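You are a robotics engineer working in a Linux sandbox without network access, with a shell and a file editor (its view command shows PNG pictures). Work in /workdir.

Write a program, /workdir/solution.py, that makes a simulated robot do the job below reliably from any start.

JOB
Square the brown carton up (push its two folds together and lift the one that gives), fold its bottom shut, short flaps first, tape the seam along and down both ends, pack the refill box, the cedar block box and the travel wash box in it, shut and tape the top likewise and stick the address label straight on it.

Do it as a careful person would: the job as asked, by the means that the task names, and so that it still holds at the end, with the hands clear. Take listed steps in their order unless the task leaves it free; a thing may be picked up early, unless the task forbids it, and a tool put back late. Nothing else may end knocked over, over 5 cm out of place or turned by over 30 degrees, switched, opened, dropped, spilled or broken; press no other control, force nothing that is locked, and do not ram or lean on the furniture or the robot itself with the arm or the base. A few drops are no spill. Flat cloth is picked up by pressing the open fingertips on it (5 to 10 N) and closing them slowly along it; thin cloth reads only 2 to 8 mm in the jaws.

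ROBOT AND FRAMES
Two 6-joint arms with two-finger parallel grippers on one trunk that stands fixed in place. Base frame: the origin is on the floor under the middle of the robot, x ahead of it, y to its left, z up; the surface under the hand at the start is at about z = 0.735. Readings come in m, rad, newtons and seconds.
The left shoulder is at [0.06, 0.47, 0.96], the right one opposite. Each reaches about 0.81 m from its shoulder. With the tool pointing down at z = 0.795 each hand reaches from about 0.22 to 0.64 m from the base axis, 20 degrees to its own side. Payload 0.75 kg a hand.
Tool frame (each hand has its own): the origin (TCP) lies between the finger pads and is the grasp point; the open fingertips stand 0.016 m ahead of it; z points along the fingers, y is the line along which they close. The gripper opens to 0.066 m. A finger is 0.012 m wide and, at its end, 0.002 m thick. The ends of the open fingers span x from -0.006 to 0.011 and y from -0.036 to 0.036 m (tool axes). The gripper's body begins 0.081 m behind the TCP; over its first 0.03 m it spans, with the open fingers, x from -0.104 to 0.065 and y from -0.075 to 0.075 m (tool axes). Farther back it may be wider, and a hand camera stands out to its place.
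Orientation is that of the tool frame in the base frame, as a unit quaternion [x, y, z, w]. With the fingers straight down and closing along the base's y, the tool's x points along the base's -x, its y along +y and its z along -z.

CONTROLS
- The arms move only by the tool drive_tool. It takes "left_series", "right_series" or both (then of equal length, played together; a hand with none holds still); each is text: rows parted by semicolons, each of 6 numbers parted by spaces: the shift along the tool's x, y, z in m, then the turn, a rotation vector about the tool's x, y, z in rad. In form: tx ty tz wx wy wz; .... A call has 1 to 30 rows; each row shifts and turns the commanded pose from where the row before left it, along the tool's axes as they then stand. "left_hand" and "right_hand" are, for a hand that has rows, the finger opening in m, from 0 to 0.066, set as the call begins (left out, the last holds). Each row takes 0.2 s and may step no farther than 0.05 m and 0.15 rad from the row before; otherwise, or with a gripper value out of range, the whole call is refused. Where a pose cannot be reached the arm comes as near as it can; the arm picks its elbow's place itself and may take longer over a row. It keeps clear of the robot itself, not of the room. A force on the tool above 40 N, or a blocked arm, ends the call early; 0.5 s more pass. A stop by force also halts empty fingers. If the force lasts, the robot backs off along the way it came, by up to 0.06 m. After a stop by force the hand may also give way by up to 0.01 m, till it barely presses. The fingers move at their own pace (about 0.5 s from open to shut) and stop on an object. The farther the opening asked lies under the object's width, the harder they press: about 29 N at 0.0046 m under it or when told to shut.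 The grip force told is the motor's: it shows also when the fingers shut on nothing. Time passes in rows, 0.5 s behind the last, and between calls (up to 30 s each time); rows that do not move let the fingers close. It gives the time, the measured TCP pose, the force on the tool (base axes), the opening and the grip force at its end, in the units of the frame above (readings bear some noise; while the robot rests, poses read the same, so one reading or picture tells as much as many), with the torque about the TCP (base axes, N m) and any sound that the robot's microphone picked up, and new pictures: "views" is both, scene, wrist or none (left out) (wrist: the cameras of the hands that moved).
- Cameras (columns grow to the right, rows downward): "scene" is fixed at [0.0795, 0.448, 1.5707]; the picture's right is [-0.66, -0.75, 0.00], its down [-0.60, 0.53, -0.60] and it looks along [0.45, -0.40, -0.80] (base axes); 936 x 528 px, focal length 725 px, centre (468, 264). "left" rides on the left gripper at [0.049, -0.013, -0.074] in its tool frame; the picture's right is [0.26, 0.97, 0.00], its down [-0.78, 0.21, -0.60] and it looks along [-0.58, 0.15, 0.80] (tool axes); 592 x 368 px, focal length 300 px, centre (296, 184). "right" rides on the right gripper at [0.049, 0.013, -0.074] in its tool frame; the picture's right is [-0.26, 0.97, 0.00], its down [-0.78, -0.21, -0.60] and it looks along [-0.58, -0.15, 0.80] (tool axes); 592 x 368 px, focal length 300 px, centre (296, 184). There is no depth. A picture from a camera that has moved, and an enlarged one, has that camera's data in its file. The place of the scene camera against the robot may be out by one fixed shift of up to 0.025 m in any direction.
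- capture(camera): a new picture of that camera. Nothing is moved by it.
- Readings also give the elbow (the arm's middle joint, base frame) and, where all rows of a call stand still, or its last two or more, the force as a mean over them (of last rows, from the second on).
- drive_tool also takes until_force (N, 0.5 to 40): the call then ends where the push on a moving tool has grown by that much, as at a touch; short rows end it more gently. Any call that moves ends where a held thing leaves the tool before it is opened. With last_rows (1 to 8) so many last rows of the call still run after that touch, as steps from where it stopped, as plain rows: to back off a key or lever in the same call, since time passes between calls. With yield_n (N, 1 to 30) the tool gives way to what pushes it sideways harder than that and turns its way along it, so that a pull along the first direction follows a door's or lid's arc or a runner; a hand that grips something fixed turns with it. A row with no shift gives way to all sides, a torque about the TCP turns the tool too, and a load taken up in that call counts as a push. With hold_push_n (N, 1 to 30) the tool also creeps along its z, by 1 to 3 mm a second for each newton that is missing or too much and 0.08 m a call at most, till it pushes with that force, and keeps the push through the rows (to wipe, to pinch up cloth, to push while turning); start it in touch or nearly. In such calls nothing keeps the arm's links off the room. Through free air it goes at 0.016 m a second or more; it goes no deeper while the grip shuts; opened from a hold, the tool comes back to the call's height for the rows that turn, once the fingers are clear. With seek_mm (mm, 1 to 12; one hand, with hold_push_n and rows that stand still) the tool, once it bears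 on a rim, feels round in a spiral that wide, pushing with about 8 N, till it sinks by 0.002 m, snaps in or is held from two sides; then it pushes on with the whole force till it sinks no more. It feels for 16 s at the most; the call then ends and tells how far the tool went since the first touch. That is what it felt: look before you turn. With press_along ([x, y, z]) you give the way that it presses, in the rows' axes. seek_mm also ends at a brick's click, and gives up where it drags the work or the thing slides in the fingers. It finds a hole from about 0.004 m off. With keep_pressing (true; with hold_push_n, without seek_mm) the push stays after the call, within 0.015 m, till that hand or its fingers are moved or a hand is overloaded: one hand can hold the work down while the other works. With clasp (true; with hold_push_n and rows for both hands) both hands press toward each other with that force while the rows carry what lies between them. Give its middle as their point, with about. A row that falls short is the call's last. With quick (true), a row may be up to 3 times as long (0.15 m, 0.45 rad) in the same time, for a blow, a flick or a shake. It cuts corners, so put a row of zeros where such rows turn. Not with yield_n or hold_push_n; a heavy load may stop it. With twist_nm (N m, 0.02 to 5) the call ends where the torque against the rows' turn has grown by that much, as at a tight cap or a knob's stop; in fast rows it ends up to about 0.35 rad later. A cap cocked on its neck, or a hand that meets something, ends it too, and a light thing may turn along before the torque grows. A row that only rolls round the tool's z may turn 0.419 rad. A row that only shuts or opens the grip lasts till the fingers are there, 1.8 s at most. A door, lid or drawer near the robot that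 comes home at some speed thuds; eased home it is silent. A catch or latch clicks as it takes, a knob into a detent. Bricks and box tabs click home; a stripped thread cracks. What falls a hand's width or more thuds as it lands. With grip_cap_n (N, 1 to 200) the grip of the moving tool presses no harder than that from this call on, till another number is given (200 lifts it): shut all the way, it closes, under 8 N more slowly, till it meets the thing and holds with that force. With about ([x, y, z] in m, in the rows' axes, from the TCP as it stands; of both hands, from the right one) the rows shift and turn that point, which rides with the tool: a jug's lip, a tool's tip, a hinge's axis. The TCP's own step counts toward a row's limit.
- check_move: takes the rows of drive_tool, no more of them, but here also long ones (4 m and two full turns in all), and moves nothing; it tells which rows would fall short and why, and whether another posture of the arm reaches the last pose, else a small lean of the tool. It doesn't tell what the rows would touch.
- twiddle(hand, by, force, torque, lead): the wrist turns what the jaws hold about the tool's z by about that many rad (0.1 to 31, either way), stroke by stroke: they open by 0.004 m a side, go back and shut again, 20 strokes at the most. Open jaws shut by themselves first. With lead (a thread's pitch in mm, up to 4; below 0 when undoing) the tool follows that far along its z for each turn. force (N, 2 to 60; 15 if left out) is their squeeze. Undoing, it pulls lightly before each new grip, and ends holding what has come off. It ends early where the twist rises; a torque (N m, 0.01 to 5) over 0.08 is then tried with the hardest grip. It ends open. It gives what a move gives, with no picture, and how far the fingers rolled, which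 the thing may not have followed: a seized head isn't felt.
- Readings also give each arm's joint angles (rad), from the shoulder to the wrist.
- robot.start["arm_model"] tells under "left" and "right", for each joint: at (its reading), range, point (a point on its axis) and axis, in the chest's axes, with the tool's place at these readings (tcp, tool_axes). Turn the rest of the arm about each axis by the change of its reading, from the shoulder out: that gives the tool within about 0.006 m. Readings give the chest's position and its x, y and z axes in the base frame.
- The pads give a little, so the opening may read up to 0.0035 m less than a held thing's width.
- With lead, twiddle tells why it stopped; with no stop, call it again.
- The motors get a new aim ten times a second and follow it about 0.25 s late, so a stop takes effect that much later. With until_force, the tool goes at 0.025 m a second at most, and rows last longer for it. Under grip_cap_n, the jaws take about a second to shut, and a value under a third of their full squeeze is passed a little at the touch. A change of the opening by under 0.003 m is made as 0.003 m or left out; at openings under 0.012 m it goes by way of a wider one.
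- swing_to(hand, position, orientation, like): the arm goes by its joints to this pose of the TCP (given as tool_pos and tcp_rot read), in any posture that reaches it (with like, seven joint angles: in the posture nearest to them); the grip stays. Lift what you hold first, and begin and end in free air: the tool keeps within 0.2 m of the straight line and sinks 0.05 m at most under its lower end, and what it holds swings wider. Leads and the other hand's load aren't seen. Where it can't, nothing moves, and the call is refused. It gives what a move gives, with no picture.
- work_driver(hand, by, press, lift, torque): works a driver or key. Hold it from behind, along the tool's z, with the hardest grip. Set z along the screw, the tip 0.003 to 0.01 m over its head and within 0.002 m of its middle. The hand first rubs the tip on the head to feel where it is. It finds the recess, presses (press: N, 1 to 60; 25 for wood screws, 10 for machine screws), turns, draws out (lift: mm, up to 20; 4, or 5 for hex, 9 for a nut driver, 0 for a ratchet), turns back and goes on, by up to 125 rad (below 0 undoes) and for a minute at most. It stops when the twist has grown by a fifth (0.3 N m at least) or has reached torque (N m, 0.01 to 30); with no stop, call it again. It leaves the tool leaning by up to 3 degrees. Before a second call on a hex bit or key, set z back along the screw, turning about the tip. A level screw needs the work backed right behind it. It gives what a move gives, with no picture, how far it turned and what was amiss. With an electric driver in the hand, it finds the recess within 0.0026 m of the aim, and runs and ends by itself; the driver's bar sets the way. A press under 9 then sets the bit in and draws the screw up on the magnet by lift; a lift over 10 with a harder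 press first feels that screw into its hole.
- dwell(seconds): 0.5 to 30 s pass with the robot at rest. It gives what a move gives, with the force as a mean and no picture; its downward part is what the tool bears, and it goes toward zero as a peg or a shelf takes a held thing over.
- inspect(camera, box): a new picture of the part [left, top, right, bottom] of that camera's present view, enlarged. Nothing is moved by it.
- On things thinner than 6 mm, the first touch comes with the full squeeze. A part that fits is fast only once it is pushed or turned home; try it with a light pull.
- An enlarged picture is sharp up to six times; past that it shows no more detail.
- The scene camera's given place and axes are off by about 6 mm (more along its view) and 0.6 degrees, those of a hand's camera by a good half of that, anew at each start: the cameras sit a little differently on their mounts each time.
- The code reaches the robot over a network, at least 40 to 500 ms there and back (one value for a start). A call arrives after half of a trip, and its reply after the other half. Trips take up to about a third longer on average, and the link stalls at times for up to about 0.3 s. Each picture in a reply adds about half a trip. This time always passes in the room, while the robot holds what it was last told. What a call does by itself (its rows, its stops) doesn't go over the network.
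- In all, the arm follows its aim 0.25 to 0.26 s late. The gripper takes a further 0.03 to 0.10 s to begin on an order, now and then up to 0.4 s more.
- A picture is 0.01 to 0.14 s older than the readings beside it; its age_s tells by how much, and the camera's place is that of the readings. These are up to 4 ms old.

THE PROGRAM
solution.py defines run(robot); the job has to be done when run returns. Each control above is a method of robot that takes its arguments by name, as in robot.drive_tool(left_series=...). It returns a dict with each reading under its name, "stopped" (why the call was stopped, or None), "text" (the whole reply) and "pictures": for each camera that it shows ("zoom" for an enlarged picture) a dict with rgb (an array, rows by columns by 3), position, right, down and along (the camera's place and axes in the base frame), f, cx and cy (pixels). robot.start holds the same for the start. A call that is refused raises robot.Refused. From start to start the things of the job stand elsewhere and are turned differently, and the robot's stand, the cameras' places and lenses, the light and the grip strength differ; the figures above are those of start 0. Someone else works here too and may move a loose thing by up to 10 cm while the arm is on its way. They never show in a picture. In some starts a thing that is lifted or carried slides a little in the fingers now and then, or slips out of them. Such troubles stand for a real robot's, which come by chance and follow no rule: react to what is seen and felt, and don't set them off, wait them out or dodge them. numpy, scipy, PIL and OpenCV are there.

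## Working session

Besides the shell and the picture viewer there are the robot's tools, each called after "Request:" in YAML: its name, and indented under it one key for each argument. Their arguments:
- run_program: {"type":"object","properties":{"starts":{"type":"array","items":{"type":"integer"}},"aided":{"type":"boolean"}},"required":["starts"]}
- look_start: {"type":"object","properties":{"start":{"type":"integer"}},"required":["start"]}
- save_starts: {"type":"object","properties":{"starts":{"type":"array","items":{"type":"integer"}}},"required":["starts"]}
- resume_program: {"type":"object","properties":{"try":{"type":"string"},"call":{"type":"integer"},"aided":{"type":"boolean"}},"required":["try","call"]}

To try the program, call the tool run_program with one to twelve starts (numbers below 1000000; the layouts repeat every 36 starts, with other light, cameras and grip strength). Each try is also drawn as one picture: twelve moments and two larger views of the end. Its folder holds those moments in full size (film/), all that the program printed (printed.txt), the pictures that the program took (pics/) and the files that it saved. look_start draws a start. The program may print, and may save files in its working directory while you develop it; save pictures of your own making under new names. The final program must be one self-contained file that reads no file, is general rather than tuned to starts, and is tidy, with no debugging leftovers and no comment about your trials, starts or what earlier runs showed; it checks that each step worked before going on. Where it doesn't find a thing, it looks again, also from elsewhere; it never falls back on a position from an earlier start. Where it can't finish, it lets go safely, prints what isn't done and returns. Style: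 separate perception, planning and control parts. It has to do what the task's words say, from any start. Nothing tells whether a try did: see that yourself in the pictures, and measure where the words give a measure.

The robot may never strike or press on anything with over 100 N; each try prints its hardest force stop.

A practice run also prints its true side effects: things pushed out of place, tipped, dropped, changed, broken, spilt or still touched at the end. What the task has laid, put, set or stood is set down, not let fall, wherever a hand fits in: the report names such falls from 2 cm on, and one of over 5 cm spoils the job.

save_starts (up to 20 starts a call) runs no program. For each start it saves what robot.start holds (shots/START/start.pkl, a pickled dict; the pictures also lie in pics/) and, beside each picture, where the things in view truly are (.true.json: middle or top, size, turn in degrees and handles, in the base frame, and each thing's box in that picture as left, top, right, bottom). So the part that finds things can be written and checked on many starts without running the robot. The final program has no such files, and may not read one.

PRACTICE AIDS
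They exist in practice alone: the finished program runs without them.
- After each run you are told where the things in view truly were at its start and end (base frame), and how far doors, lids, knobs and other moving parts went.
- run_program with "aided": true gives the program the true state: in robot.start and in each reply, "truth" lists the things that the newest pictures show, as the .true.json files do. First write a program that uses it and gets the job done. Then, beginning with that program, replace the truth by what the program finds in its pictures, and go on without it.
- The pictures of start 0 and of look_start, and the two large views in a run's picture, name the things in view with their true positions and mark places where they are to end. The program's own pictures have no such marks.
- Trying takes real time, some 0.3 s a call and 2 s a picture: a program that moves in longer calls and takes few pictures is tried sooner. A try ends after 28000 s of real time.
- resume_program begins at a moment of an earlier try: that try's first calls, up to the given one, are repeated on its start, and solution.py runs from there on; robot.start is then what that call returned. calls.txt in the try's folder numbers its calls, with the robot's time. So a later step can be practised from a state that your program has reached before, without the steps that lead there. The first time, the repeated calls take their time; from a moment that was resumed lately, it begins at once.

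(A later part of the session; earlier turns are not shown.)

```bash
cd /workdir && grep -n "^class \|^def \|    def " src/g_steps.py | head -120; sed -n '/^class Handling/,/^class Squaring/p' src/g_steps.py | head -260
```

```text
16:class Workbench:
19:    def __init__(self, robot):
33:    def site(self, name="carton"):
36:    def park(self, hand):
39:    def clear_hands(self):
43:    def approach(self, hand, name, pose_for, **options):
59:    def flap_angle(self, side):
63:    def expect_flaps(self, long, short, spread=0.08):
70:    def expect_carton(self, stance, place, shear, flaps, spread):
77:class Survey(Workbench):
78:    def survey_views(self, distance):
86:    def survey(self):
107:class Handling(Workbench):
110:    def holds(self, hand, width):
113:    def take_box(self, name, hand, end, grasp):
117:        def state():
148:    def move_box(self, name):
163:    def set_down(self, hand, pose):
176:    def gun_is_at(self, state, tolerance):
180:    def take_gun(self):
203:    def lay_gun(self, state):
218:    def put_gun_back(self):
223:    def make_room(self):
238:class Erecting(Workbench):
241:    def draw_carton_near(self):
264:    def square_up(self):
292:    def on_fold(self, site, hand):
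298:    def open_folds(self, site, height):
302:        def push(force, way):
305:        def gap():
326:    def work_folds(self, site, table):
330:        def right(angle, corner=RIGHT_FOLD, above=0.003):
354:    def flap_hinge(self):
359:    def stand_up(self):
397:class Turning(Workbench):
400:    def move_clasp(self, here, there, stops, force, **options):
407:    def clasp_carton(self, height, holds):
409:        def waiting(hand, above, gap):
425:    def release_clasp(self, here, there, height, turned):
432:    def turn_over(self):
452:    def work_spot(self):
455:    def off_spot(self):
458:    def site_on_spot(self):
463:    def centre_carton(self):
479:    def draw_by_flap(self, there):
483:        def pinch(site):
497:    def carry_between_hands(self, there):
505:class Folding(Turning):
508:    def fold_short_flaps(self):
516:    def push_short_flaps(self):
520:        def pad(hand, angle, radius, gap, tilt):
523:        def folding(hand, angle):
542:    def crease_short_flaps(self):
566:    def look_along_seam(self, hand, beyond):
573:    def pinch_long_flap(self, side):
577:        def pinch():
593:    def crease_long_flap(self, side):
624:    def fold_long_flaps(self):
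638:    def hold_long_flaps(self):
654:class Taping(Handling, Folding):
657:    def roller_place(self, site):
661:    def gun_at(self, site, along, height, lean):
666:    def roll_to(self, site, along, height, lean, speed=0.008, force=None):
670:    def roll_on_wall(self, site, along, heights, lean):
683:    def gun_give(self, site):
687:    def roll_on_top(self, site, along, lean):
693:    def steady_carton(self, site, across, force):
699:    def lift_left_hand(self):
703:    def fetch_gun(self):
728:    def tape_far_end(self, site):
740:    def tape_seam(self, site):
758:    def tape_near_end(self, site, edge, height):
773:    def run_tape(self):
786:    def taped_spots(self):
803:    def check_tape(self):
815:    def tape(self):
831:class Filling(Handling, Folding):
832:    def pack(self):
846:    def put_in(self, name):
853:        def tips_over(height, lean=grasp.lean, along=rail):
882:    def is_packed(self, name):
895:class Labelling(Workbench):
896:    def take_label(self, hold):
901:        def pose(depth, height):
922:    def dab(self, site, along):
927:    def lift_finger(self):
931:    def lay_label(self, hold):
952:    def stick_label(self):
968:    def check_label(self):
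class Handling(Workbench):
    """Taking up and setting down the boxes and the gun."""

    def holds(self, hand, width):
        return abs(self.arms[hand].opening - width + 0.001) < 0.005

    def take_box(self, name, hand, end, grasp):
        """Takes a box and lifts it a little; tells whether it is in the hand."""
        arm, control, size = self.arms[hand], self.control, BOX_SIZES[name]

        def state():
            return np.r_[self.estimate[name][:2], end[2] + wrap(self.estimate[name][2] - end[2], np.pi)]

        control.travel(hand, shifted(box_pose(end, grasp), 0.06 * Z), grip=WIDE_OPEN)
        control.stay([hand], 1)
        if not self.eyes.glance(hand, name):
            self.eyes.locate(name, hand)
            control.travel(hand, shifted(box_pose(end, grasp), 0.06 * Z))
        if np.linalg.norm(vec(1, 1, 0.1) * (state() - end)) > 0.015:
            return False
        pose = box_pose(state(), grasp)
        control.move(hand, shifted(pose, 0.04 * Z))
        control.settle(hand)
        if control.move(hand, pose, speed=0.015):
            control.settle(hand)
            control.grip(hand, 0, 8, GENTLE_GRIP)
        dev("box", name, grasp, arm.opening, arm.squeeze, arm.pose.p - pose.p)
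        if not any(self.holds(hand, width) for width in size[1:]):
            control.grip(hand, WIDE_OPEN)
            control.move(hand, shifted(pose, 0.07 * Z))
            self.estimate.loosen(name, [0.015, 0.015, 0.3])
            self.eyes.locate(name, hand)
            return False
        box = self.world.things[name]
        middle, forward = vec(*state()[:2], TABLE + box.height), heading(state()[2])
        self.world.things[name] = box.resting(int(np.argmin(np.abs(size[1:] - 0.001 - arm.opening))))
        arm.carry(name, [np.r_[(middle + side * (size[0] / 2 - 0.025) * forward - pose.p) @ pose.R, 0.033]
                         for side in (-1, 0, 1)])
        control.move(hand, shifted(pose, 0.06 * Z), speed=0.015)
        return True

    def move_box(self, name):
        """Carries a box to a free place; it may also find it elsewhere than it was thought to be."""
        move = self.layout.box_move(name)
        if move is None:
            self.eyes.look_down_on(name)
            self.clear_hands()
            return
        hand, end, grasp, place = move
        if not self.take_box(name, hand, end, grasp):
            return
        self.estimate.set(name, place, [0.005, 0.005, 0.06])
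        self.set_down(hand, box_pose(place, grasp._replace(rise=0)))
        if hand == "right":
            self.park(hand)

    def set_down(self, hand, pose):
        """Lets go of what the hand holds at a pose, and looks where it then lies."""
        control, name = self.control, self.arms[hand].cargo
        control.travel(hand, shifted(pose, 0.06 * Z))
        control.settle(hand)
        control.move(hand, shifted(pose, -0.001 * Z), speed=0.012)
        self.arms[hand].carry(None)
        self.world.known.add(name)
        control.grip(hand, WIDE_OPEN, 3)
        control.move(hand, shifted(backed_off(pose, 0.05), 0.01 * Z), hold=1)
        if not self.eyes.glance(hand, name):
            self.eyes.locate(name, hand)

    def gun_is_at(self, state, tolerance):
        error = self.estimate["gun"] - state
        return np.hypot(np.hypot(*error[:2]), 0.1 * wrap(error[2])) < tolerance

    def take_gun(self):
        """Takes the gun by its handle and lifts it a little. Where someone has moved it to is its new home."""
        arm, control = self.arms["right"], self.control
        for attempt in range(4):
            expected = self.estimate["gun"]
            self.approach("right", "gun", lambda: shifted(gun_grasp(self.world.place("gun")), 0.06 * Z), grip=0.055)
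            if not attempt and not self.gun_is_at(expected, 0.03):
                self.gun_home = self.estimate["gun"]
            pose = gun_grasp(self.world.place("gun"))
            if control.move("right", pose, speed=0.02):
                control.settle("right")
                control.grip("right", 0, 5)
            dev("gun", arm.opening, arm.pose.p - pose.p)
            if self.holds("right", GUN_HANDLE):
                arm.carry("gun", GUN_BALLS, GUN_PAYLOAD)
                self.gun_hung_from = None
                control.move("right", shifted(pose, 0.05 * Z), speed=0.02)
                return
            control.grip("right", 0.055)
            control.move("right", shifted(pose, 0.06 * Z))
            self.estimate.loosen("gun", [0.01, 0.01, 0.1])
        raise Failed("the tape gun could not be taken")

    def lay_gun(self, state):
        """Lowers the gun from over its place and lets go of it."""
        arm, control = self.arms["right"], self.control
        pose = gun_grasp(self.world.things["gun"].pose(state))
        control.move("right", shifted(pose, 0.05 * Z), speed=0.02)
        control.settle("right")
        arm.payload = GUN_PAYLOAD._replace(weight=2)
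        control.move("right", pose, speed=0.008)
        arm.carry(None)
        control.grip("right", 0.055)
        self.estimate.set("gun", state, [0.008, 0.008, 0.06])
        self.world.known.add("gun")
        control.move("right", shifted(pose, 0.06 * Z), hold=1)
        self.eyes.locate("gun", "right")

    def put_gun_back(self):
        place = self.layout.gun_place(self.gun_home)
        self.control.travel("right", shifted(gun_grasp(self.world.things["gun"].pose(place)), 0.22 * Z - 0.03 * Y))
        self.lay_gun(place)

    def make_room(self):
        """Clears the places where the carton is going to be worked on."""
        place = self.layout.gun_place(self.gun_home)
        if np.linalg.norm(place - self.gun_home) > 1e-3 and not self.gun_is_at(place, 0.008):
            self.take_gun()
            self.lay_gun(self.layout.gun_place(self.gun_home))
            self.park("right")
        for _ in range(10):
            names = [name for name in BOX_SIZES if self.layout.in_the_way(name) or not self.layout.packing_hold(name)]
            if not names:
                return
            self.move_box(min(names, key=lambda name: np.linalg.norm(self.world.place(name).p - SHOULDER["left"])))
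        raise Failed(f"the {names[0]} could not be moved to a better place")


class Erecting(Workbench):
    """From the flat carton to one that stands bottom up."""

    def draw_carton_near(self):
        """Slides the flat carton under two fingertips to where both hands can work on its folds."""
        control = self.control
        for _ in range(4):
            if np.linalg.norm(vec(1, 1, 0.2) * (self.layout.flat_place() - self.estimate["flat carton"])) < 0.016:
                return
            for hand in HANDS:
                self.approach(hand, "flat carton", lambda: self.site("flat carton").drag_finger(hand, 0.07), grip=0)
            here, there = self.site("flat carton"), Site(self.layout.flat_place())
            control.move_both({hand: here.drag_finger(hand, 0.018) for hand in HANDS}, speed=0.02)
            control.touch_down(HANDS)
            height = {hand: self.arms[hand].tips[2] - TABLE for hand in HANDS}
            control.stay(HANDS, 2, force={hand: -6 * Z for hand in HANDS})
            control.move_both({hand: [here.drag_finger(hand, height[hand], here.toward(there, share))
                                      for share in (0.25, 0.5, 0.75, 1, 1.1)] for hand in HANDS}, speed=0.01)
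            dev("drag", there.state - here.state, height, [arm.pose.p - arm.aim.p for arm in self.arms.values()])
            control.stay(HANDS, 1, force={hand: NO_FORCE for hand in HANDS})
            control.move_both({hand: here.drag_finger(hand, 0.09, there) for hand in HANDS}, hold=1)
            self.estimate.set("flat carton", there.state, [0.02, 0.02, 0.1])
            if not all([self.eyes.glance(hand, "flat carton") for hand in HANDS]):
                self.eyes.locate("flat carton", "left")
        raise Failed("the flat carton could not be drawn within reach")

    def square_up(self):
        control, outside = self.control, {"left": LEFT_FOLD - 0.018, "right": RIGHT_FOLD + 0.016}
        for heights in FOLD_HEIGHTS:
            self.draw_carton_near()
            for hand, opening in (("left", 0), ("right", WIDE_OPEN)):
                self.approach(hand, "flat carton", grip=opening,
                              pose_for=lambda: self.site("flat carton").fold_finger(hand, outside[hand], 0.06))
            site = self.site("flat carton")
            control.move_both({hand: site.fold_finger(hand, outside[hand], 0.009) for hand in HANDS}, speed=0.02)
            control.touch_down(HANDS)
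            table = {hand: self.on_fold(site, hand)[2] for hand in HANDS}
            dev("table", table)
            if (self.open_folds(site, {hand: table[hand] + height for hand, height in zip(HANDS, heights)})
                    and self.work_folds(site, table)):
                break
            control.stay(HANDS, 3, force={hand: NO_FORCE for hand in HANDS})
            control.move_both({hand: [site.fold_finger(hand, outside[hand] + 0.01 * MIRROR[hand], height)
                                      for height in (self.on_fold(site, hand)[2], 0.1)] for hand in HANDS}, speed=0.01)
            self.estimate.loosen("flat carton", [0.02, 0.02, 0.08])
        else:
            raise Failed("the carton's folds did not give")
        self.world.known.discard("flat carton")
        self.expect_carton("lying", np.r_[site.at(0.145, 0, 0)[:2], site.state[2]], 85, [0] * 4, 0.015)
        self.park("right")
        self.eyes.locate("carton", "left")
        if abs(np.degrees(self.estimate["carton"][3]) - 87) > 14:
            raise Failed("the carton did not stay square")

    def on_fold(self, site, hand):
        """Where the fingertip that works on a fold is, in the carton's axes."""
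        arm = self.arms[hand]
        outer = arm.pose.R[:, 1] * np.sign(arm.pose.R[:, 1] @ site.along)
        return site.local(arm.tips + WIDE_OPEN / 2 * outer * (hand == "right"))

    def open_folds(self, site, height):
        """Pushes the folds together and lifts the right one; tells whether it gave."""
        control = self.control

        def push(force, way):
            return {"left": force * unit(way), "right": -force * unit(way)}

        def gap():
            return np.linalg.norm(self.on_fold(site, "right") - self.on_fold(site, "left"))

        control.move_both({"left": site.fold_finger("left", LEFT_FOLD - 0.014, height["left"]),
                           "right": site.fold_finger("right", RIGHT_FOLD + 0.012, height["right"])}, speed=0.005)
        control.settle(*HANDS, tolerance=0.0007)
        control.move_both({"left": site.fold_finger("left", LEFT_FOLD - 0.002, height["left"]),
                           "right": site.fold_finger("right", RIGHT_FOLD, height["right"])}, speed=0.005)
        control.stay(HANDS, 4, force=push(10, site.along))
        shut = gap()
        dev("pressed", shut, [self.on_fold(site, hand) - height[hand] * Z for hand in HANDS])
        if shut < RIGHT_FOLD - LEFT_FOLD - 0.015:
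            return False
        control.move("right", site.fold_finger("right", RIGHT_FOLD - 0.003, height["right"] + 0.04), speed=0.005)
        for force in (14, 18, 22, 25):
            control.stay(HANDS, 7, force=push(force, site.along + 0.11 * Z))
            dev("push", force, shut - gap(), [self.on_fold(site, hand) - height[hand] * Z for hand in HANDS])
            if shut - gap() > 0.0022:
                return shut - gap() < 0.04
        return False

    def work_folds(self, site, table):
        """Opens the tube and folds it well past square, so that it springs back to square; tells whether it did."""
        control, left, side = self.control, self.arms["left"], 2 * HALF_WIDTH

        def right(angle, corner=RIGHT_FOLD, above=0.003):
            edge = side * swing(X, Z, angle)
            return site.fold_finger("right", corner + edge[0], table["right"] + above + edge[2])

        for angles, force, down in (((20, 25, 30), 11, 0), (range(35, 61, 5), 9, 0), (range(65, 86, 5), 6, 0),
                                    ((90, 96), 5, 7)):
            corners = [RIGHT_FOLD - side * max(np.cos(np.radians(angle)), 0) for angle in angles]
            way = unit(2 * HALF_LENGTH * site.along + side * swing(site.along, Z, angles[-1]))
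            paths = {"left": [site.fold_finger("left", corner - 0.222, table["left"] + 0.0025, max(25, angle - 48))
                              for angle, corner in zip(angles, corners)],
                     "right": [right(angle, corner) for angle, corner in zip(angles, corners)]}
            control.move_both(paths, speed=0.012, force={"left": force * way, "right": -force * way - down * Z})
            dev("open", angles[-1], [arm.pose.p - arm.aim.p for arm in self.arms.values()], truth=True)
            if (left.pose.p - left.aim.p) @ site.along > 0.011:
                return False
        way_out = (-0.01, 0.02, 48), (-0.09, 0.1, 40), (-0.14, 0.2, 25)
        control.move("left", [site.fold_finger("left", *stop) for stop in way_out], force=NO_FORCE)
        for angles, back, down in ((range(100, 121, 5), 3, 8), ((125, 130, 135, 140, 142), 1, 5)):
            control.move("right", [right(angle) for angle in angles], speed=0.01, force=-back * site.along - down * Z)
        dev("over", self.arms["right"].pose.p - self.arms["right"].aim.p, truth=True)
        control.move("right", [right(angle, above=0.008) for angle in range(142, 84, -5)], speed=0.01, force=NO_FORCE)
        control.shift("right", 0.08 * Z + 0.04 * site.along)
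        return True

    def flap_hinge(self):
        """The middle of the hinge of the upper long bottom flap of the lying carton."""
        corner = 2 * HALF_WIDTH * swing(X, Z, np.degrees(self.estimate["carton"][3]))
        return self.site().at(corner[0], -LONG_HINGE, corner[2] + 1.5 * CARD)

    def stand_up(self):
        """Takes the lying carton by a bottom flap and stands it bottom up on the work spot."""
        control, arm = self.control, self.arms["left"]
        if self.world.carton.stance != "lying":
            self.eyes.locate("carton", "left")
            return
        for _ in range(4):
            self.approach("left", "carton", grip=WIDE_OPEN,
```

```bash
cd /workdir && cat src/z_job.py; sed -n '/^class Eyes/,$p' src/f_control.py | head -220
```

```text
class Recovering(Taping, Filling):
    """What is done between a step that went wrong and its next attempt."""

    def withdraw(self):
        """Stops pressing, puts back what is still held, and takes the hands out of the work."""
        self.control.stay(HANDS, 2, force={hand: NO_FORCE for hand in HANDS})
        for action in (self.back_out, self.put_back, self.park):
            for hand in HANDS:
                with contextlib.suppress(Failed):
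                    action(hand)

    def back_out(self, hand):
        arm = self.arms[hand]
        if not arm.cargo and 0.001 < arm.opening < 0.025:
            self.control.grip(hand, 0.04)
        if self.planner.clearance(hand, arm.joints)[0] < 0.02:
            pose = backed_off(arm.pose, 0.055 - 0.04 * abs(arm.pose.R[2, 2]))
            self.control.move(hand, [pose, shifted(pose, max(TABLE + 0.29 - pose.p[2], 0) * Z)], speed=0.015)

    def put_back(self, hand):
        arm = self.arms[hand]
        if arm.cargo == "gun" and self.gun_hung_from:
            self.lay_hanging_gun(*self.gun_hung_from)
        elif arm.cargo == "gun":
            self.put_gun_back()
        elif arm.cargo not in (None, "label"):
            self.set_down(hand, arm.origin)

    def look_again(self):
        """Finds out how the carton now stands and where fallen things lie, and brings the gun back to its place."""
        if "carton" in self.world.known and self.world.carton.stance != "lying":
            loose_flaps = (self.estimate["carton"][4:] > 0.1) & (self.world.carton.stance not in self.joined)
            self.estimate.loosen("carton", np.r_[0.015, 0.015, 0.1, 0.05, 0.3 * loose_flaps])
            for hand in HANDS[::-1]:
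                if not self.arms[hand].cargo:
                    self.eyes.locate("carton", hand)
                    self.park(hand)
        for name in sorted(self.world.fallen):
            self.find_fallen(name)
        if self.gun_home is not None:
            self.restore_gun()

    def find_fallen(self, name):
        if name in PACKING and self.world.carton.stance == "upright" and self.is_packed(name):
            self.world.stop_seeking(name)
            self.packed.add(name)
            self.packed_anyhow = True
        elif not self.eyes.search(name):
            raise Failed(f"the {name} has fallen and is not to be found")

    def restore_gun(self):
        for _ in range(6):
            gun, place = self.world.things["gun"], self.layout.gun_place(self.gun_home)
            dev("restore", gun.rest, gun.level, self.estimate["gun"], place)
            if gun.level and gun.rest == 0 and (self.gun_is_at(place, 0.02) or self.gun_is_at(self.gun_home, 0.02)):
                return
            if abs(gun.attitude[2, 2]) < 0.5:
                self.topple_gun()
            elif self.layout.can_take_gun(self.estimate["gun"]):
                home = self.gun_home
                self.take_gun()
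                self.gun_home = home
                self.control.shift("right", 0.12 * Z)
                self.put_gun_back()
            elif holds := self.layout.hang_holds(self.estimate["gun"], place):
                self.rehang_gun(place, *holds)
            else:
                self.slide_gun(*self.layout.gun_slide(place))
            if "gun" in self.world.fallen:
                self.find_fallen("gun")
            self.park("right")
        raise Failed("the tape gun could not be brought back to its place")

    def topple_gun(self):
        hand, poses = self.layout.toppling()
        self.control.travel(hand, poses[0], grip=0)
        self.control.settle(hand)
        self.world.lose("gun", self.world.place("gun").p)
        self.control.move(hand, poses[1:], speed=0.01)

    def slide_gun(self, pose, shift):
        """Draws the gun over the table under the open fingertips."""
        control = self.control
        control.travel("right", shifted(pose, 0.05 * Z), grip=0.05)
        control.settle("right")
        control.move("right", shifted(pose, 0.012 * Z), speed=0.02)
        control.touch_down(["right"])
        self.world.lose("gun", self.world.place("gun").p + shift)
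        control.stay(["right"], 2, force={"right": -12 * Z})
        dev("slide", shift, self.arms["right"].tips)
        control.shift("right", shift, speed=0.006, force=4 * unit(shift) - 12 * Z, hold=2)
        dev("slid", self.arms["right"].tips, self.arms["right"].pose.p - self.arms["right"].aim.p)
        control.stay(["right"], 2, force={"right": NO_FORCE})
        control.shift("right", 0.1 * Z)

    def rehang_gun(self, place, take, lift, lay):
        """Lifts the gun by the end of its handle until it hangs, and lays it down at a place on its proper side."""
        control, arm = self.control, self.arms["right"]

        def gun():
            return self.world.things["gun"].own_axes(self.estimate["gun"])

        control.travel("right", shifted(hang_grasp(gun(), take), 0.08 * Z), grip=0.05)
        control.stay(["right"], 1)
        self.eyes.examine(control.capture("right"), ["gun"], may_have_moved=False)
        control.move("right", shifted(hang_grasp(gun(), take), 0.05 * Z))
        control.settle("right")
        if control.move("right", hang_grasp(gun(), take), speed=0.015):
            control.settle("right")
            control.grip("right", 0, 5)
        dev("hang", take, lay, lift, arm.opening)
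        if not self.holds("right", GUN_HANDLE):
            control.grip("right", 0.05)
            control.shift("right", 0.08 * Z)
            self.world.lose("gun", gun().p)
            return
        arm.carry("gun", [np.r_[-depth * Z @ arm.aim.R, radius] for depth, radius in HANGING_BALLS], HANGING_PAYLOAD)
        self.gun_hung_from = gun(), take
        control.shift("right", lift, speed=0.015)
        dev_zoom(arm.tips - 0.15 * Z, 0.3)
        self.lay_hanging_gun(tape_gun().own_axes(place), lay)

    def lay_hanging_gun(self, gun, hold):
        """Stands the hanging gun on its roller and lowers the handle in an arc."""
        control, arm = self.control, self.arms["right"]
        control.travel("right", shifted(hang_grasp(gun, hold, 90), 0.05 * Z))
        control.settle("right")
        control.move("right", hang_grasp(gun, hold, 90), speed=0.008)
        dev_zoom(arm.tips - 0.15 * Z, 0.3)
        arm.payload = HANGING_PAYLOAD._replace(weight=2.5)
        control.move("right", [hang_grasp(gun, hold, angle) for angle in range(80, -1, -10)], speed=0.015)
        arm.carry(None)
        self.gun_hung_from = None
        self.world.lose("gun", gun.p)
        control.grip("right", 0.05)
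        control.shift("right", 0.13 * Z)


class Job(Survey, Erecting, Labelling, Recovering):
    ATTEMPTS = 5

    def steps(self):
        return [("find the things", self.survey),
                ("make room for the carton", self.make_room),
                ("square the carton up", self.square_up),
                ("stand the carton bottom up", self.stand_up),
                ("fold the bottom's short flaps", self.fold_short_flaps),
                ("fold the bottom's long flaps", self.fold_long_flaps),
                ("tape the bottom", self.tape),
                ("turn the carton upright", self.turn_over),
                ("pack the three boxes", self.pack),
                ("fold the top's short flaps", self.fold_short_flaps),
                ("fold the top's long flaps", self.fold_long_flaps),
                ("tape the top", self.tape),
                ("stick the label on", self.stick_label),
                ("take the hands clear", self.clear_hands)]

    def attempt(self, step):
        """Does a step, anew after each trouble; gives the last trouble if it never worked."""
        trouble = None
        for _ in range(self.ATTEMPTS):
            try:
                if trouble:
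                    self.look_again()
                step()
                return None
            except Failed as error:
                trouble = str(error)
                print(f"Setback: {trouble}.")
                dev_trouble(trouble)
                self.withdraw()
                dev_save()
        return trouble


def run(robot):
    job = Job(robot)
    steps = job.steps()
    for done, (_, step) in enumerate(steps):
        trouble = job.attempt(step)
        if trouble:
            print(f"Stopped because {trouble}. Not done: " + "; ".join(name for name, _ in steps[done:]) + ".")
            return
    print("The carton is packed, taped and labelled.")
class Eyes:
    """Takes pictures, from other places if need be, and brings the estimate up to date."""

    def __init__(self, control):
        self.control, self.world, self.planner = control, control.world, control.planner
        self.random = np.random.default_rng(3)

    def examine(self, view, names, **options):
        found = {name for name in names if self.world.see(view, name, **options)}
        dev_seen(self.world, view, names, found)
        return found

    def zoom(self, points):
        """An enlarged scene picture that shows the points."""
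        view = self.control.view(self.control.robot.start["pictures"]["scene"], "scene")
        pixels = view.project(self.world.camera_pose(view), points)[0]
        size = vec(*view.size[::-1])
        half = size * np.clip(((np.ptp(pixels, axis=0) + 40) / size).max(), 0.2, 0.99) / 2
        middle = np.clip((pixels.min(0) + pixels.max(0)) / 2, half, size - half - 1)
        box = [int(value) for value in np.r_[middle - half, middle + half]]
        return self.control.view(self.control.call("inspect", camera="scene", box=box)["pictures"]["zoom"], "scene")

    def glance(self, hand, name):
        """Looks at a thing from where the hand is, and trusts this picture over the earlier ones."""
        self.world.estimate.loosen(name, np.r_[0.002, 0.002, 0.01, np.zeros(len(self.world.estimate[name]) - 3)])
        return bool(self.examine(self.control.capture(hand), [name]))

    def look(self, hand, points, roam=0.0, distance=0.3, side=ZERO):
        """A picture of a place from near the present posture or, with `roam`, from a varied one."""
        arm = self.control.arms[hand]
        near, narrow = arm.joints, arm.opening < 0.05 and not arm.cargo
        if roam or side.any() or near[4] < 0:
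            tips = flat(0.6 * points.mean(0) + 0.4 * SHOULDER[hand]) + 1.02 * Z
            near = postures(hand, Pose(tips, DOWN))[0]
            near = near + roam * self.random.uniform(-1, 1, 6) * vec(0.3, 0.3, 0.4, 1.2, 0.6, 2)
        near = np.clip(near, JOINT_LOW + 0.3, JOINT_HIGH - 0.3)
        near[4] = max(near[4], 0.3)
        loose = 1 + roam + 3 * side.any()
        self.control.travel(hand, self.planner.viewpoint(hand, points, near, distance, loose, side))
        self.control.stay([hand], 1 + 2 * narrow, grip={hand: WIDE_OPEN} if narrow else None)
        return self.control.capture(hand)

    def locate(self, name, hand):
        """Finds a thing again with a hand's camera; it need not be where it was."""
        for attempt in range(6):
            corners = self.world.corners(name)
            points = corners[::len(corners) // 24 + 1]
            if attempt:
                self.examine(self.control.capture("scene"), [name])
                self.world.estimate.loosen(name, self.world.estimate.spread(name) + 0.003 * attempt)
            if self.examine(self.look(hand, points, min(attempt / 2, 1), 0.3 + 0.03 * attempt), [name]):
                return
        raise Failed(f"the {name} is not to be found")

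    def hand_for(self, point):
        """The hand that is to look at a place; the other one gets out of its way."""
        hand = "left" if point[1] > -0.03 else "right"
        self.control.travel(OTHER[hand], PARKED[OTHER[hand]])
        return hand

    def look_down_on(self, name):
        """Looks anew at a box from nearly above, where its shaded sides do not mislead."""
        corners = self.world.corners(name)
        hand = self.hand_for(corners.mean(0))
        view = self.look(hand, corners, 0.3, 0.24, swing(Z, heading(self.random.uniform(0, 2 * np.pi)), 12))
        self.world.estimate.loosen(name, [0.012, 0.012, 0.1])
        if not self.examine(view, [name]):
            self.locate(name, hand)

    def search(self, name):
        """Looks for a thing that has fallen, and from three more sides at how it lies; tells whether it was found."""
        for attempt in range(10):
            spot = self.world.fallen[name] + 0.04 * min(attempt, 5) * heading(2.4 * attempt)
            spot[0] = np.clip(spot[0], 0.3, 0.65)
            if attempt == 1:
                for hand in HANDS:
                    self.control.travel(hand, PARKED[hand])
                views = [self.control.capture("scene")]
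            else:
                views = [self.look(self.hand_for(spot), TABLE_PATCH + spot, 1, 0.38)]
            guesses = self.world.guesses(views[0], name)
            dev_guess(self.world, views[0], guesses)
            if not guesses:
                continue
            corners = guesses[0].thing.corners(guesses[0].estimate[name])
            hand = self.hand_for(corners.mean(0))
            for slew in (0, 1.3, -1.3):
                side = swing(Z, heading(bearing(SHOULDER[hand] - corners.mean(0)) + slew), 30)
                views.append(self.look(hand, corners[::len(corners) // 24 + 1], distance=0.32, side=side))
            best = self.world.best_guess(views, name)
            dev_guess(self.world, views[-1], [best] * int(best.share > 0))
            if best.share > 0.45:
                self.world.accept(best)
                return True
        return False
```

```bash
cd /workdir && sed -n '1,/^class Eyes/p' src/f_control.py
```

```text
# ----------------------------------------------------------------------------
# Control: soft arms that follow paths and press with a wanted force
# ----------------------------------------------------------------------------
JOINT_STIFFNESS = vec(78, 400, 160, 80, 110, 20)
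JOINT_LAG = vec(4.5, 12.5, 8, 2.8, 2.2, 4.5) * 1e-3
Payload = namedtuple("Payload", "weight centre contact")
NO_PAYLOAD = Payload(0, ZERO, ZERO)
GUN_PAYLOAD = Payload(5, GUN_IN_HAND.p + 0.01 * GUN_IN_HAND.R[:, 0], ROLLER_IN_HAND)
HANGING_PAYLOAD = Payload(5, ZERO, ZERO)


def between(first, second, share):
    return Pose(first.p + share * (second.p - first.p),
                first.R @ turn(share * turn_between(first.R, second.R)))


def step_count(first, second, shift, angle):
    return max(1, int(np.ceil(max(np.linalg.norm(second.p - first.p) / shift,
                                  np.linalg.norm(turn_between(first.R, second.R)) / angle) - 1e-6)))


def series_through(poses):
    """The robot's rows that lead from each pose to the next."""
    return "; ".join(" ".join(f"{value:.6f}" for value in np.r_[(new.p - old.p) @ old.R, turn_between(old.R, new.R)])
                     for old, new in zip(poses, poses[1:]))


class Arm:
    """What one arm was told and what it reads. Poses and `joints` are true ones, not the motors'."""

    def __init__(self, hand, world, reading):
        self.hand, self.world = hand, world
        self.read(reading)
        self.goal, self.trim = self.motors, np.zeros(6)
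        self.carry(None)
        self.stopped()

    def carry(self, name, balls=(), payload=NO_PAYLOAD):
        """Takes up what the hand holds, and the balls that cover it."""
        self.cargo, self.held, self.payload = name, balls, payload
        self.width, self.origin = self.opening, self.aim
        self.world.known.discard(name)

    def read(self, reading):
        hand = self.hand
        pose = Pose(vec(*reading[hand + "_tool_pos"]),
                    Rotation.from_quat(reading[hand + "_tcp_rot"]).as_matrix())
        self.motors = nearest_posture(hand, pose, np.delete(reading[hand + "_joint angles"], 2))
        self.opening = reading[hand + "_grip_width"]
        self.squeeze = reading[hand + "_grasp_force"]
        self.felt = vec(*reading[hand + "_wrist_force"])

    @property
    def joints(self):
        return self.world.true_joints(self.hand, self.motors)

    @property
    def aimed_joints(self):
        return self.world.true_joints(self.hand, self.goal)

    @property
    def pose(self):
        return tool_pose(self.hand, self.joints)

    @property
    def aim(self):
        return tool_pose(self.hand, self.aimed_joints)

    @property
    def tips(self):
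        return self.pose.p + FINGERTIP * self.pose.R[:, 2]

    @property
    def push(self):
        """The force with which the hand, or what it holds, presses; reckoned from how far the joints give."""
        lever = self.aim.R @ self.payload.contact
        slopes = jacobian(self.hand, self.goal)
        give = (slopes[:3] + np.cross(slopes[3:].T, lever).T).T / (JOINT_STIFFNESS * JOINT_LAG)[:, None]
        return self.force + np.linalg.lstsq(give, (self.goal - self.motors) / JOINT_LAG, rcond=None)[0]

    def motors_for(self, joints):
        return 2 * joints - self.world.true_joints(self.hand, joints)

    def command_for(self, goal, way, force):
        """The pose to command so that the arm, with its sag and friction, gets to the goal and presses."""
        rotation = tool_pose(self.hand, goal).R
        weight, centre, contact = self.payload
        load = np.r_[force + weight * Z,
                     np.cross(rotation @ contact, force) + np.cross(rotation @ centre, weight * Z)]
        stretch = UPPER_ARM * np.sin(goal[1] + UPPER_ARM_BEND) + FOREARM * np.sin(goal[1] + goal[2])
        sag = vec(0, 0.015 + 0.052 * (stretch - 0.45), 0.008, 0, 0.004, 0)
        joints = goal + JOINT_LAG * way - sag + self.trim + jacobian(self.hand, goal).T @ load / JOINT_STIFFNESS
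        return tool_pose(self.hand, np.clip(joints, JOINT_LOW + vec(0.01, 0.01, 0.19, 0.01, 0.01, 0.01),
                                            JOINT_HIGH - 0.01))

    def plan(self, goals, force):
        """Goal, way of the joints and command for each row, while the force goes to the given one."""
        rows, last, way = [], self.goal, self.way
        for count, goal in enumerate(goals, 1):
            way = np.clip(way + np.clip((goal - last) / 0.002, -1, 1), -1, 1)
            pressing = self.force + (force - self.force) * count / len(goals)
            rows.append((goal, way, self.command_for(goal, way, pressing)))
            last = goal
        return rows

    def stopped(self, on_line=None):
        """Takes up that the robot has set the command back to about where the tool is."""
        self.goal, self.way, self.force, self.in_step = self.motors, np.zeros(6), NO_FORCE, False
        measured = tool_pose(self.hand, self.motors)
        if on_line is None:
            self.command = between(measured, self.command_for(self.motors, self.way, NO_FORCE), 0.5)
        else:
            first, second = on_line
            line = second.p - first.p
            self.command = Pose(first.p + line * ((measured.p - first.p) @ line) / (line @ line + 1e-10), second.R)


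class Control:
    def __init__(self, robot, world):
        self.robot, self.world = robot, world
        self.arms = {hand: Arm(hand, world, robot.start) for hand in HANDS}
        self.planner = Planner(world, self.arms)
        self.sounds = []

    def call(self, tool, **arguments):
        try:
            reply = getattr(self.robot, tool)(**arguments)
        except self.robot.Refused as refusal:
            raise Failed(f"the robot refused a call: {refusal}") from refusal
        if "left_tool_pos" in reply:
            for arm in self.arms.values():
                arm.read(reply)
        for line in re.findall(r"heard: (.*)", reply["text"]):
            self.sounds += line.split(", ")
        return reply

    def view(self, picture, camera):
        return self.world.view(picture, camera, {hand: arm.motors for hand, arm in self.arms.items()},
                               {hand: arm.opening for hand, arm in self.arms.items()})

    def capture(self, camera):
        return self.view(self.call("capture", camera=camera)["pictures"][camera], camera)

    def get_in_step(self, hand):
        """Gives the arm an absolute command, so that the rows after it start from a known pose."""
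        arm = self.arms[hand]
        command = arm.command_for(arm.goal, arm.way, NO_FORCE)
        with contextlib.suppress(Failed):
            self.call("swing_to", hand=hand, position=command.p.tolist(),
                      orientation=Rotation.from_matrix(command.R).as_quat().tolist(),
                      like=np.insert(arm.goal, 2, 0).tolist())
            arm.command, arm.in_step = command, True

    def shortfall(self, hand, pose):
        """How far short of a pose the robot would stop a tool that goes straight there; nothing is moved."""
        arm = self.arms[hand]
        goal = arm.motors_for(nearest_posture(hand, pose, arm.aimed_joints))
        series = series_through([arm.command, arm.command_for(goal, np.sign(goal - arm.goal), NO_FORCE)])
        short = re.search(r"short by ([\d.]+) m", self.call("check_move", **{hand + "_series": series})["text"])
        return float(short.group(1)) if short else 0.0

    def play(self, goals, grip=None, force=None, **options):
        """Runs the arms through equally many sets of motor angles. Tells whether they got to the end."""
        arms = [self.arms[hand] for hand in goals]
        grip, force = grip or {}, force or {}
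        plans = [arm.plan(goals[arm.hand], force.get(arm.hand, arm.force)) for arm in arms]
        rows = [[(arm.goal, arm.way, arm.command) for arm in arms]]
        for row in zip(*plans):
            last = rows[-1]
            count = max(step_count(old[2], new[2], 0.048, 0.145) for old, new in zip(last, row))
            rows += [[(new[0], new[1], between(old[2], new[2], part / count)) for old, new in zip(last, row)]
                     for part in range(1, count + 1)]
        for arm in arms:
            arm.force = force.get(arm.hand, arm.force)
        for start in range(0, len(rows) - 1, 30):
            chunk = rows[start:start + 31]
            for index, arm in enumerate(arms):
                options[arm.hand + "_series"] = series_through([row[index][2] for row in chunk])
                if arm.hand in grip:
                    options[arm.hand + "_hand"] = grip[arm.hand]
                arm.goal, arm.way, arm.command = chunk[-1][index]
            reply = self.call("drive_tool", views="none", **options)
            dev_motion(arms, reply)
            halt = reply["stopped"] or ""
            short = [arm for arm in arms if f"{arm.hand} hand out of reach" in reply["text"]]
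            for index, arm in enumerate(arms):
                if "row's line" in halt:
                    row = int(re.search(r"row (\d+)", halt).group(1))
                    arm.stopped((chunk[row - 1][index][2], chunk[row][index][2]))
                elif halt or arm in short:
                    arm.stopped()
            for arm in arms:
                self.check_hold(arm, "left the tool" in halt)
            if halt or short:
                return False
        return True

    def check_hold(self, arm, in_doubt):
        """Fails if the fingers have shut on nothing where they held a thing."""
        cargo = arm.cargo
        if not cargo or arm.width < 0.001:
            return
        if in_doubt:
            still = "; ".join(["0 0 0 0 0 0"] * 4)
            self.call("drive_tool", views="none", **{arm.hand + "_series": still, arm.hand + "_hand": 0})
        if arm.opening < max(arm.width - 0.012, 0.4 * arm.width):
            self.world.lose(cargo, arm.tips)
            arm.carry(None)
            raise Failed(f"the {cargo} slipped out of the hand")

    def move_both(self, paths, speed=0.03, turning=0.12, hold=0, **options):
        """Moves the tools along straight lines through their poses; speeds are in m and rad per row."""
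        paths = {hand: [self.arms[hand].aim] + ([path] if isinstance(path, Pose) else list(path))
                 for hand, path in paths.items()}
        joints = {hand: [self.arms[hand].aimed_joints] for hand in paths}
        for leg in range(len(next(iter(paths.values()))) - 1):
            count = max(step_count(*path[leg:leg + 2], speed, turning) for path in paths.values())
            for hand, path in paths.items():
                for part in range(1, count + 1):
                    pose = between(*path[leg:leg + 2], part / count)
                    joints[hand].append(nearest_posture(hand, pose, joints[hand][-1]))
        goals = {hand: [self.arms[hand].motors_for(q) for q in series[1:] + series[-1:] * hold]
                 for hand, series in joints.items()}
        arrived = self.play(goals, **options)
        for hand, path in paths.items():
            if not arrived and np.linalg.norm(self.arms[hand].pose.p - path[-1].p) > 0.03:
                raise Failed(f"the {hand} hand was stopped on its way")
        return arrived

    def move(self, hand, path, grip=None, force=None, **options):
        return self.move_both({hand: path}, grip=None if grip is None else {hand: grip},
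                              force=None if force is None else {hand: force}, **options)

    def shift(self, hand, shift, **options):
        return self.move(hand, shifted(self.arms[hand].aim, shift), **options)

    def stay(self, hands, rows, **options):
        """Keeps the aim while the grip or the force changes."""
        return self.play({hand: [self.arms[hand].goal] * rows for hand in hands}, **options)

    def grip(self, hand, opening, rows=4, most=200):
        """Opens or shuts the fingers, which press with `most` newtons at the most from then on."""
        self.stay([hand], rows, grip={hand: opening}, grip_cap_n=most)

    def settle(self, *hands, tolerance=0.0015):
        """Trims the command until the tools, in free air, are where they are aimed."""
        for _ in range(2):
            arms = [arm for arm in map(self.arms.get, hands) if np.linalg.norm(arm.pose.p - arm.aim.p) > tolerance]
            for arm in arms:
                error = arm.goal - arm.motors
                error[np.abs(error) < 0.002] = 0
                arm.trim = arm.trim + np.clip(error * np.where(error * arm.way > 0, 0.9, 0.6), -0.03, 0.03)
                arm.way = np.where(error, np.sign(error), arm.way)
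            if arms:
                self.stay([arm.hand for arm in arms], 1)

    def touch_down(self, hands, most=0.03):
        """Goes on lowering tools in short steps until each stays behind and presses, and then aims at that height."""
        def resistance(hand):
            arm = self.arms[hand]
            return vec(arm.pose.p[2] - arm.aim.p[2], arm.felt[2])

        least = {hand: resistance(hand) for hand in hands}
        for _ in range(int(most / 0.002)):
            dev("  lag", [resistance(hand).tolist() for hand in hands])
            least = {hand: np.minimum(least[hand], resistance(hand)) for hand in hands}
            free = [hand for hand in hands if np.any(resistance(hand) - least[hand] < (0.0035, 4))]
            if not free:
                self.move_both({hand: shifted(self.arms[hand].aim, resistance(hand)[0] * Z) for hand in hands})
                return
            self.move_both({hand: shifted(self.arms[hand].aim, -0.002 * Z) for hand in free})
        raise Failed("the hand found nothing to touch")

    def lower_onto(self, hand, pose):
        """Lowers a tool to a pose in short steps, but only until what it holds comes to rest on something."""
        arm = self.arms[hand]
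        start, least = arm.aim, np.inf
        for share in np.linspace(0, 1, step_count(start, pose, 0.003, 0.05) + 1)[1:]:
            self.move(hand, between(start, pose, share))
            lag = arm.pose.p[2] - arm.aim.p[2]
            least = min(least, lag)
            if lag > least + 0.003:
                self.shift(hand, lag * Z)
                return

    def travel(self, hand, target, grip=None, ignore=(), flipped=False):
        """Goes round everything to a pose or to true joint angles."""
        arm = self.arms[hand]
        end = postures(hand, target)[flipped] if isinstance(target, Pose) else target
        if joint_margin(end) < 0:
            raise Failed(f"the {hand} arm cannot take the pose it needs")
        for _ in range(3):
            if not arm.in_step:
                self.get_in_step(hand)
            arm.opening = max(arm.opening, grip or 0)
            stops = [arm.aimed_joints] + self.planner.route(hand, arm.aimed_joints, end, ignore)
            line = np.vstack([joint_line(a, b, 0.01)[1:] for a, b in zip(stops, stops[1:])])
            poses, picked = tool_pose(hand, np.vstack([stops[0], line])), [0]
            for index in range(1, len(line)):
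                last = picked[-1]
                if (np.linalg.norm(poses.p[index] - poses.p[last]) > 0.033
                        or np.vdot(poses.R[index], poses.R[last]) < 1 + 2 * np.cos(0.115)
                        or np.abs(line[index] - line[last]).max() > 0.13):
                    picked.append(index)
            goals = [arm.motors_for(line[index - 1]) for index in picked[1:] + [len(line)]]
            arm.trim = np.zeros(6)
            arrived = self.play({hand: goals}, None if grip is None else {hand: grip}, {hand: NO_FORCE})
            if arrived and np.abs(arm.motors - arm.goal).max() < 0.3:
                if step_count(arm.pose, arm.aim, 0.012, 0.018) > 1:
                    self.get_in_step(hand)
                return
            arm.stopped()
        raise Failed(f"the {hand} arm did not get where it was sent")


class Eyes:
```

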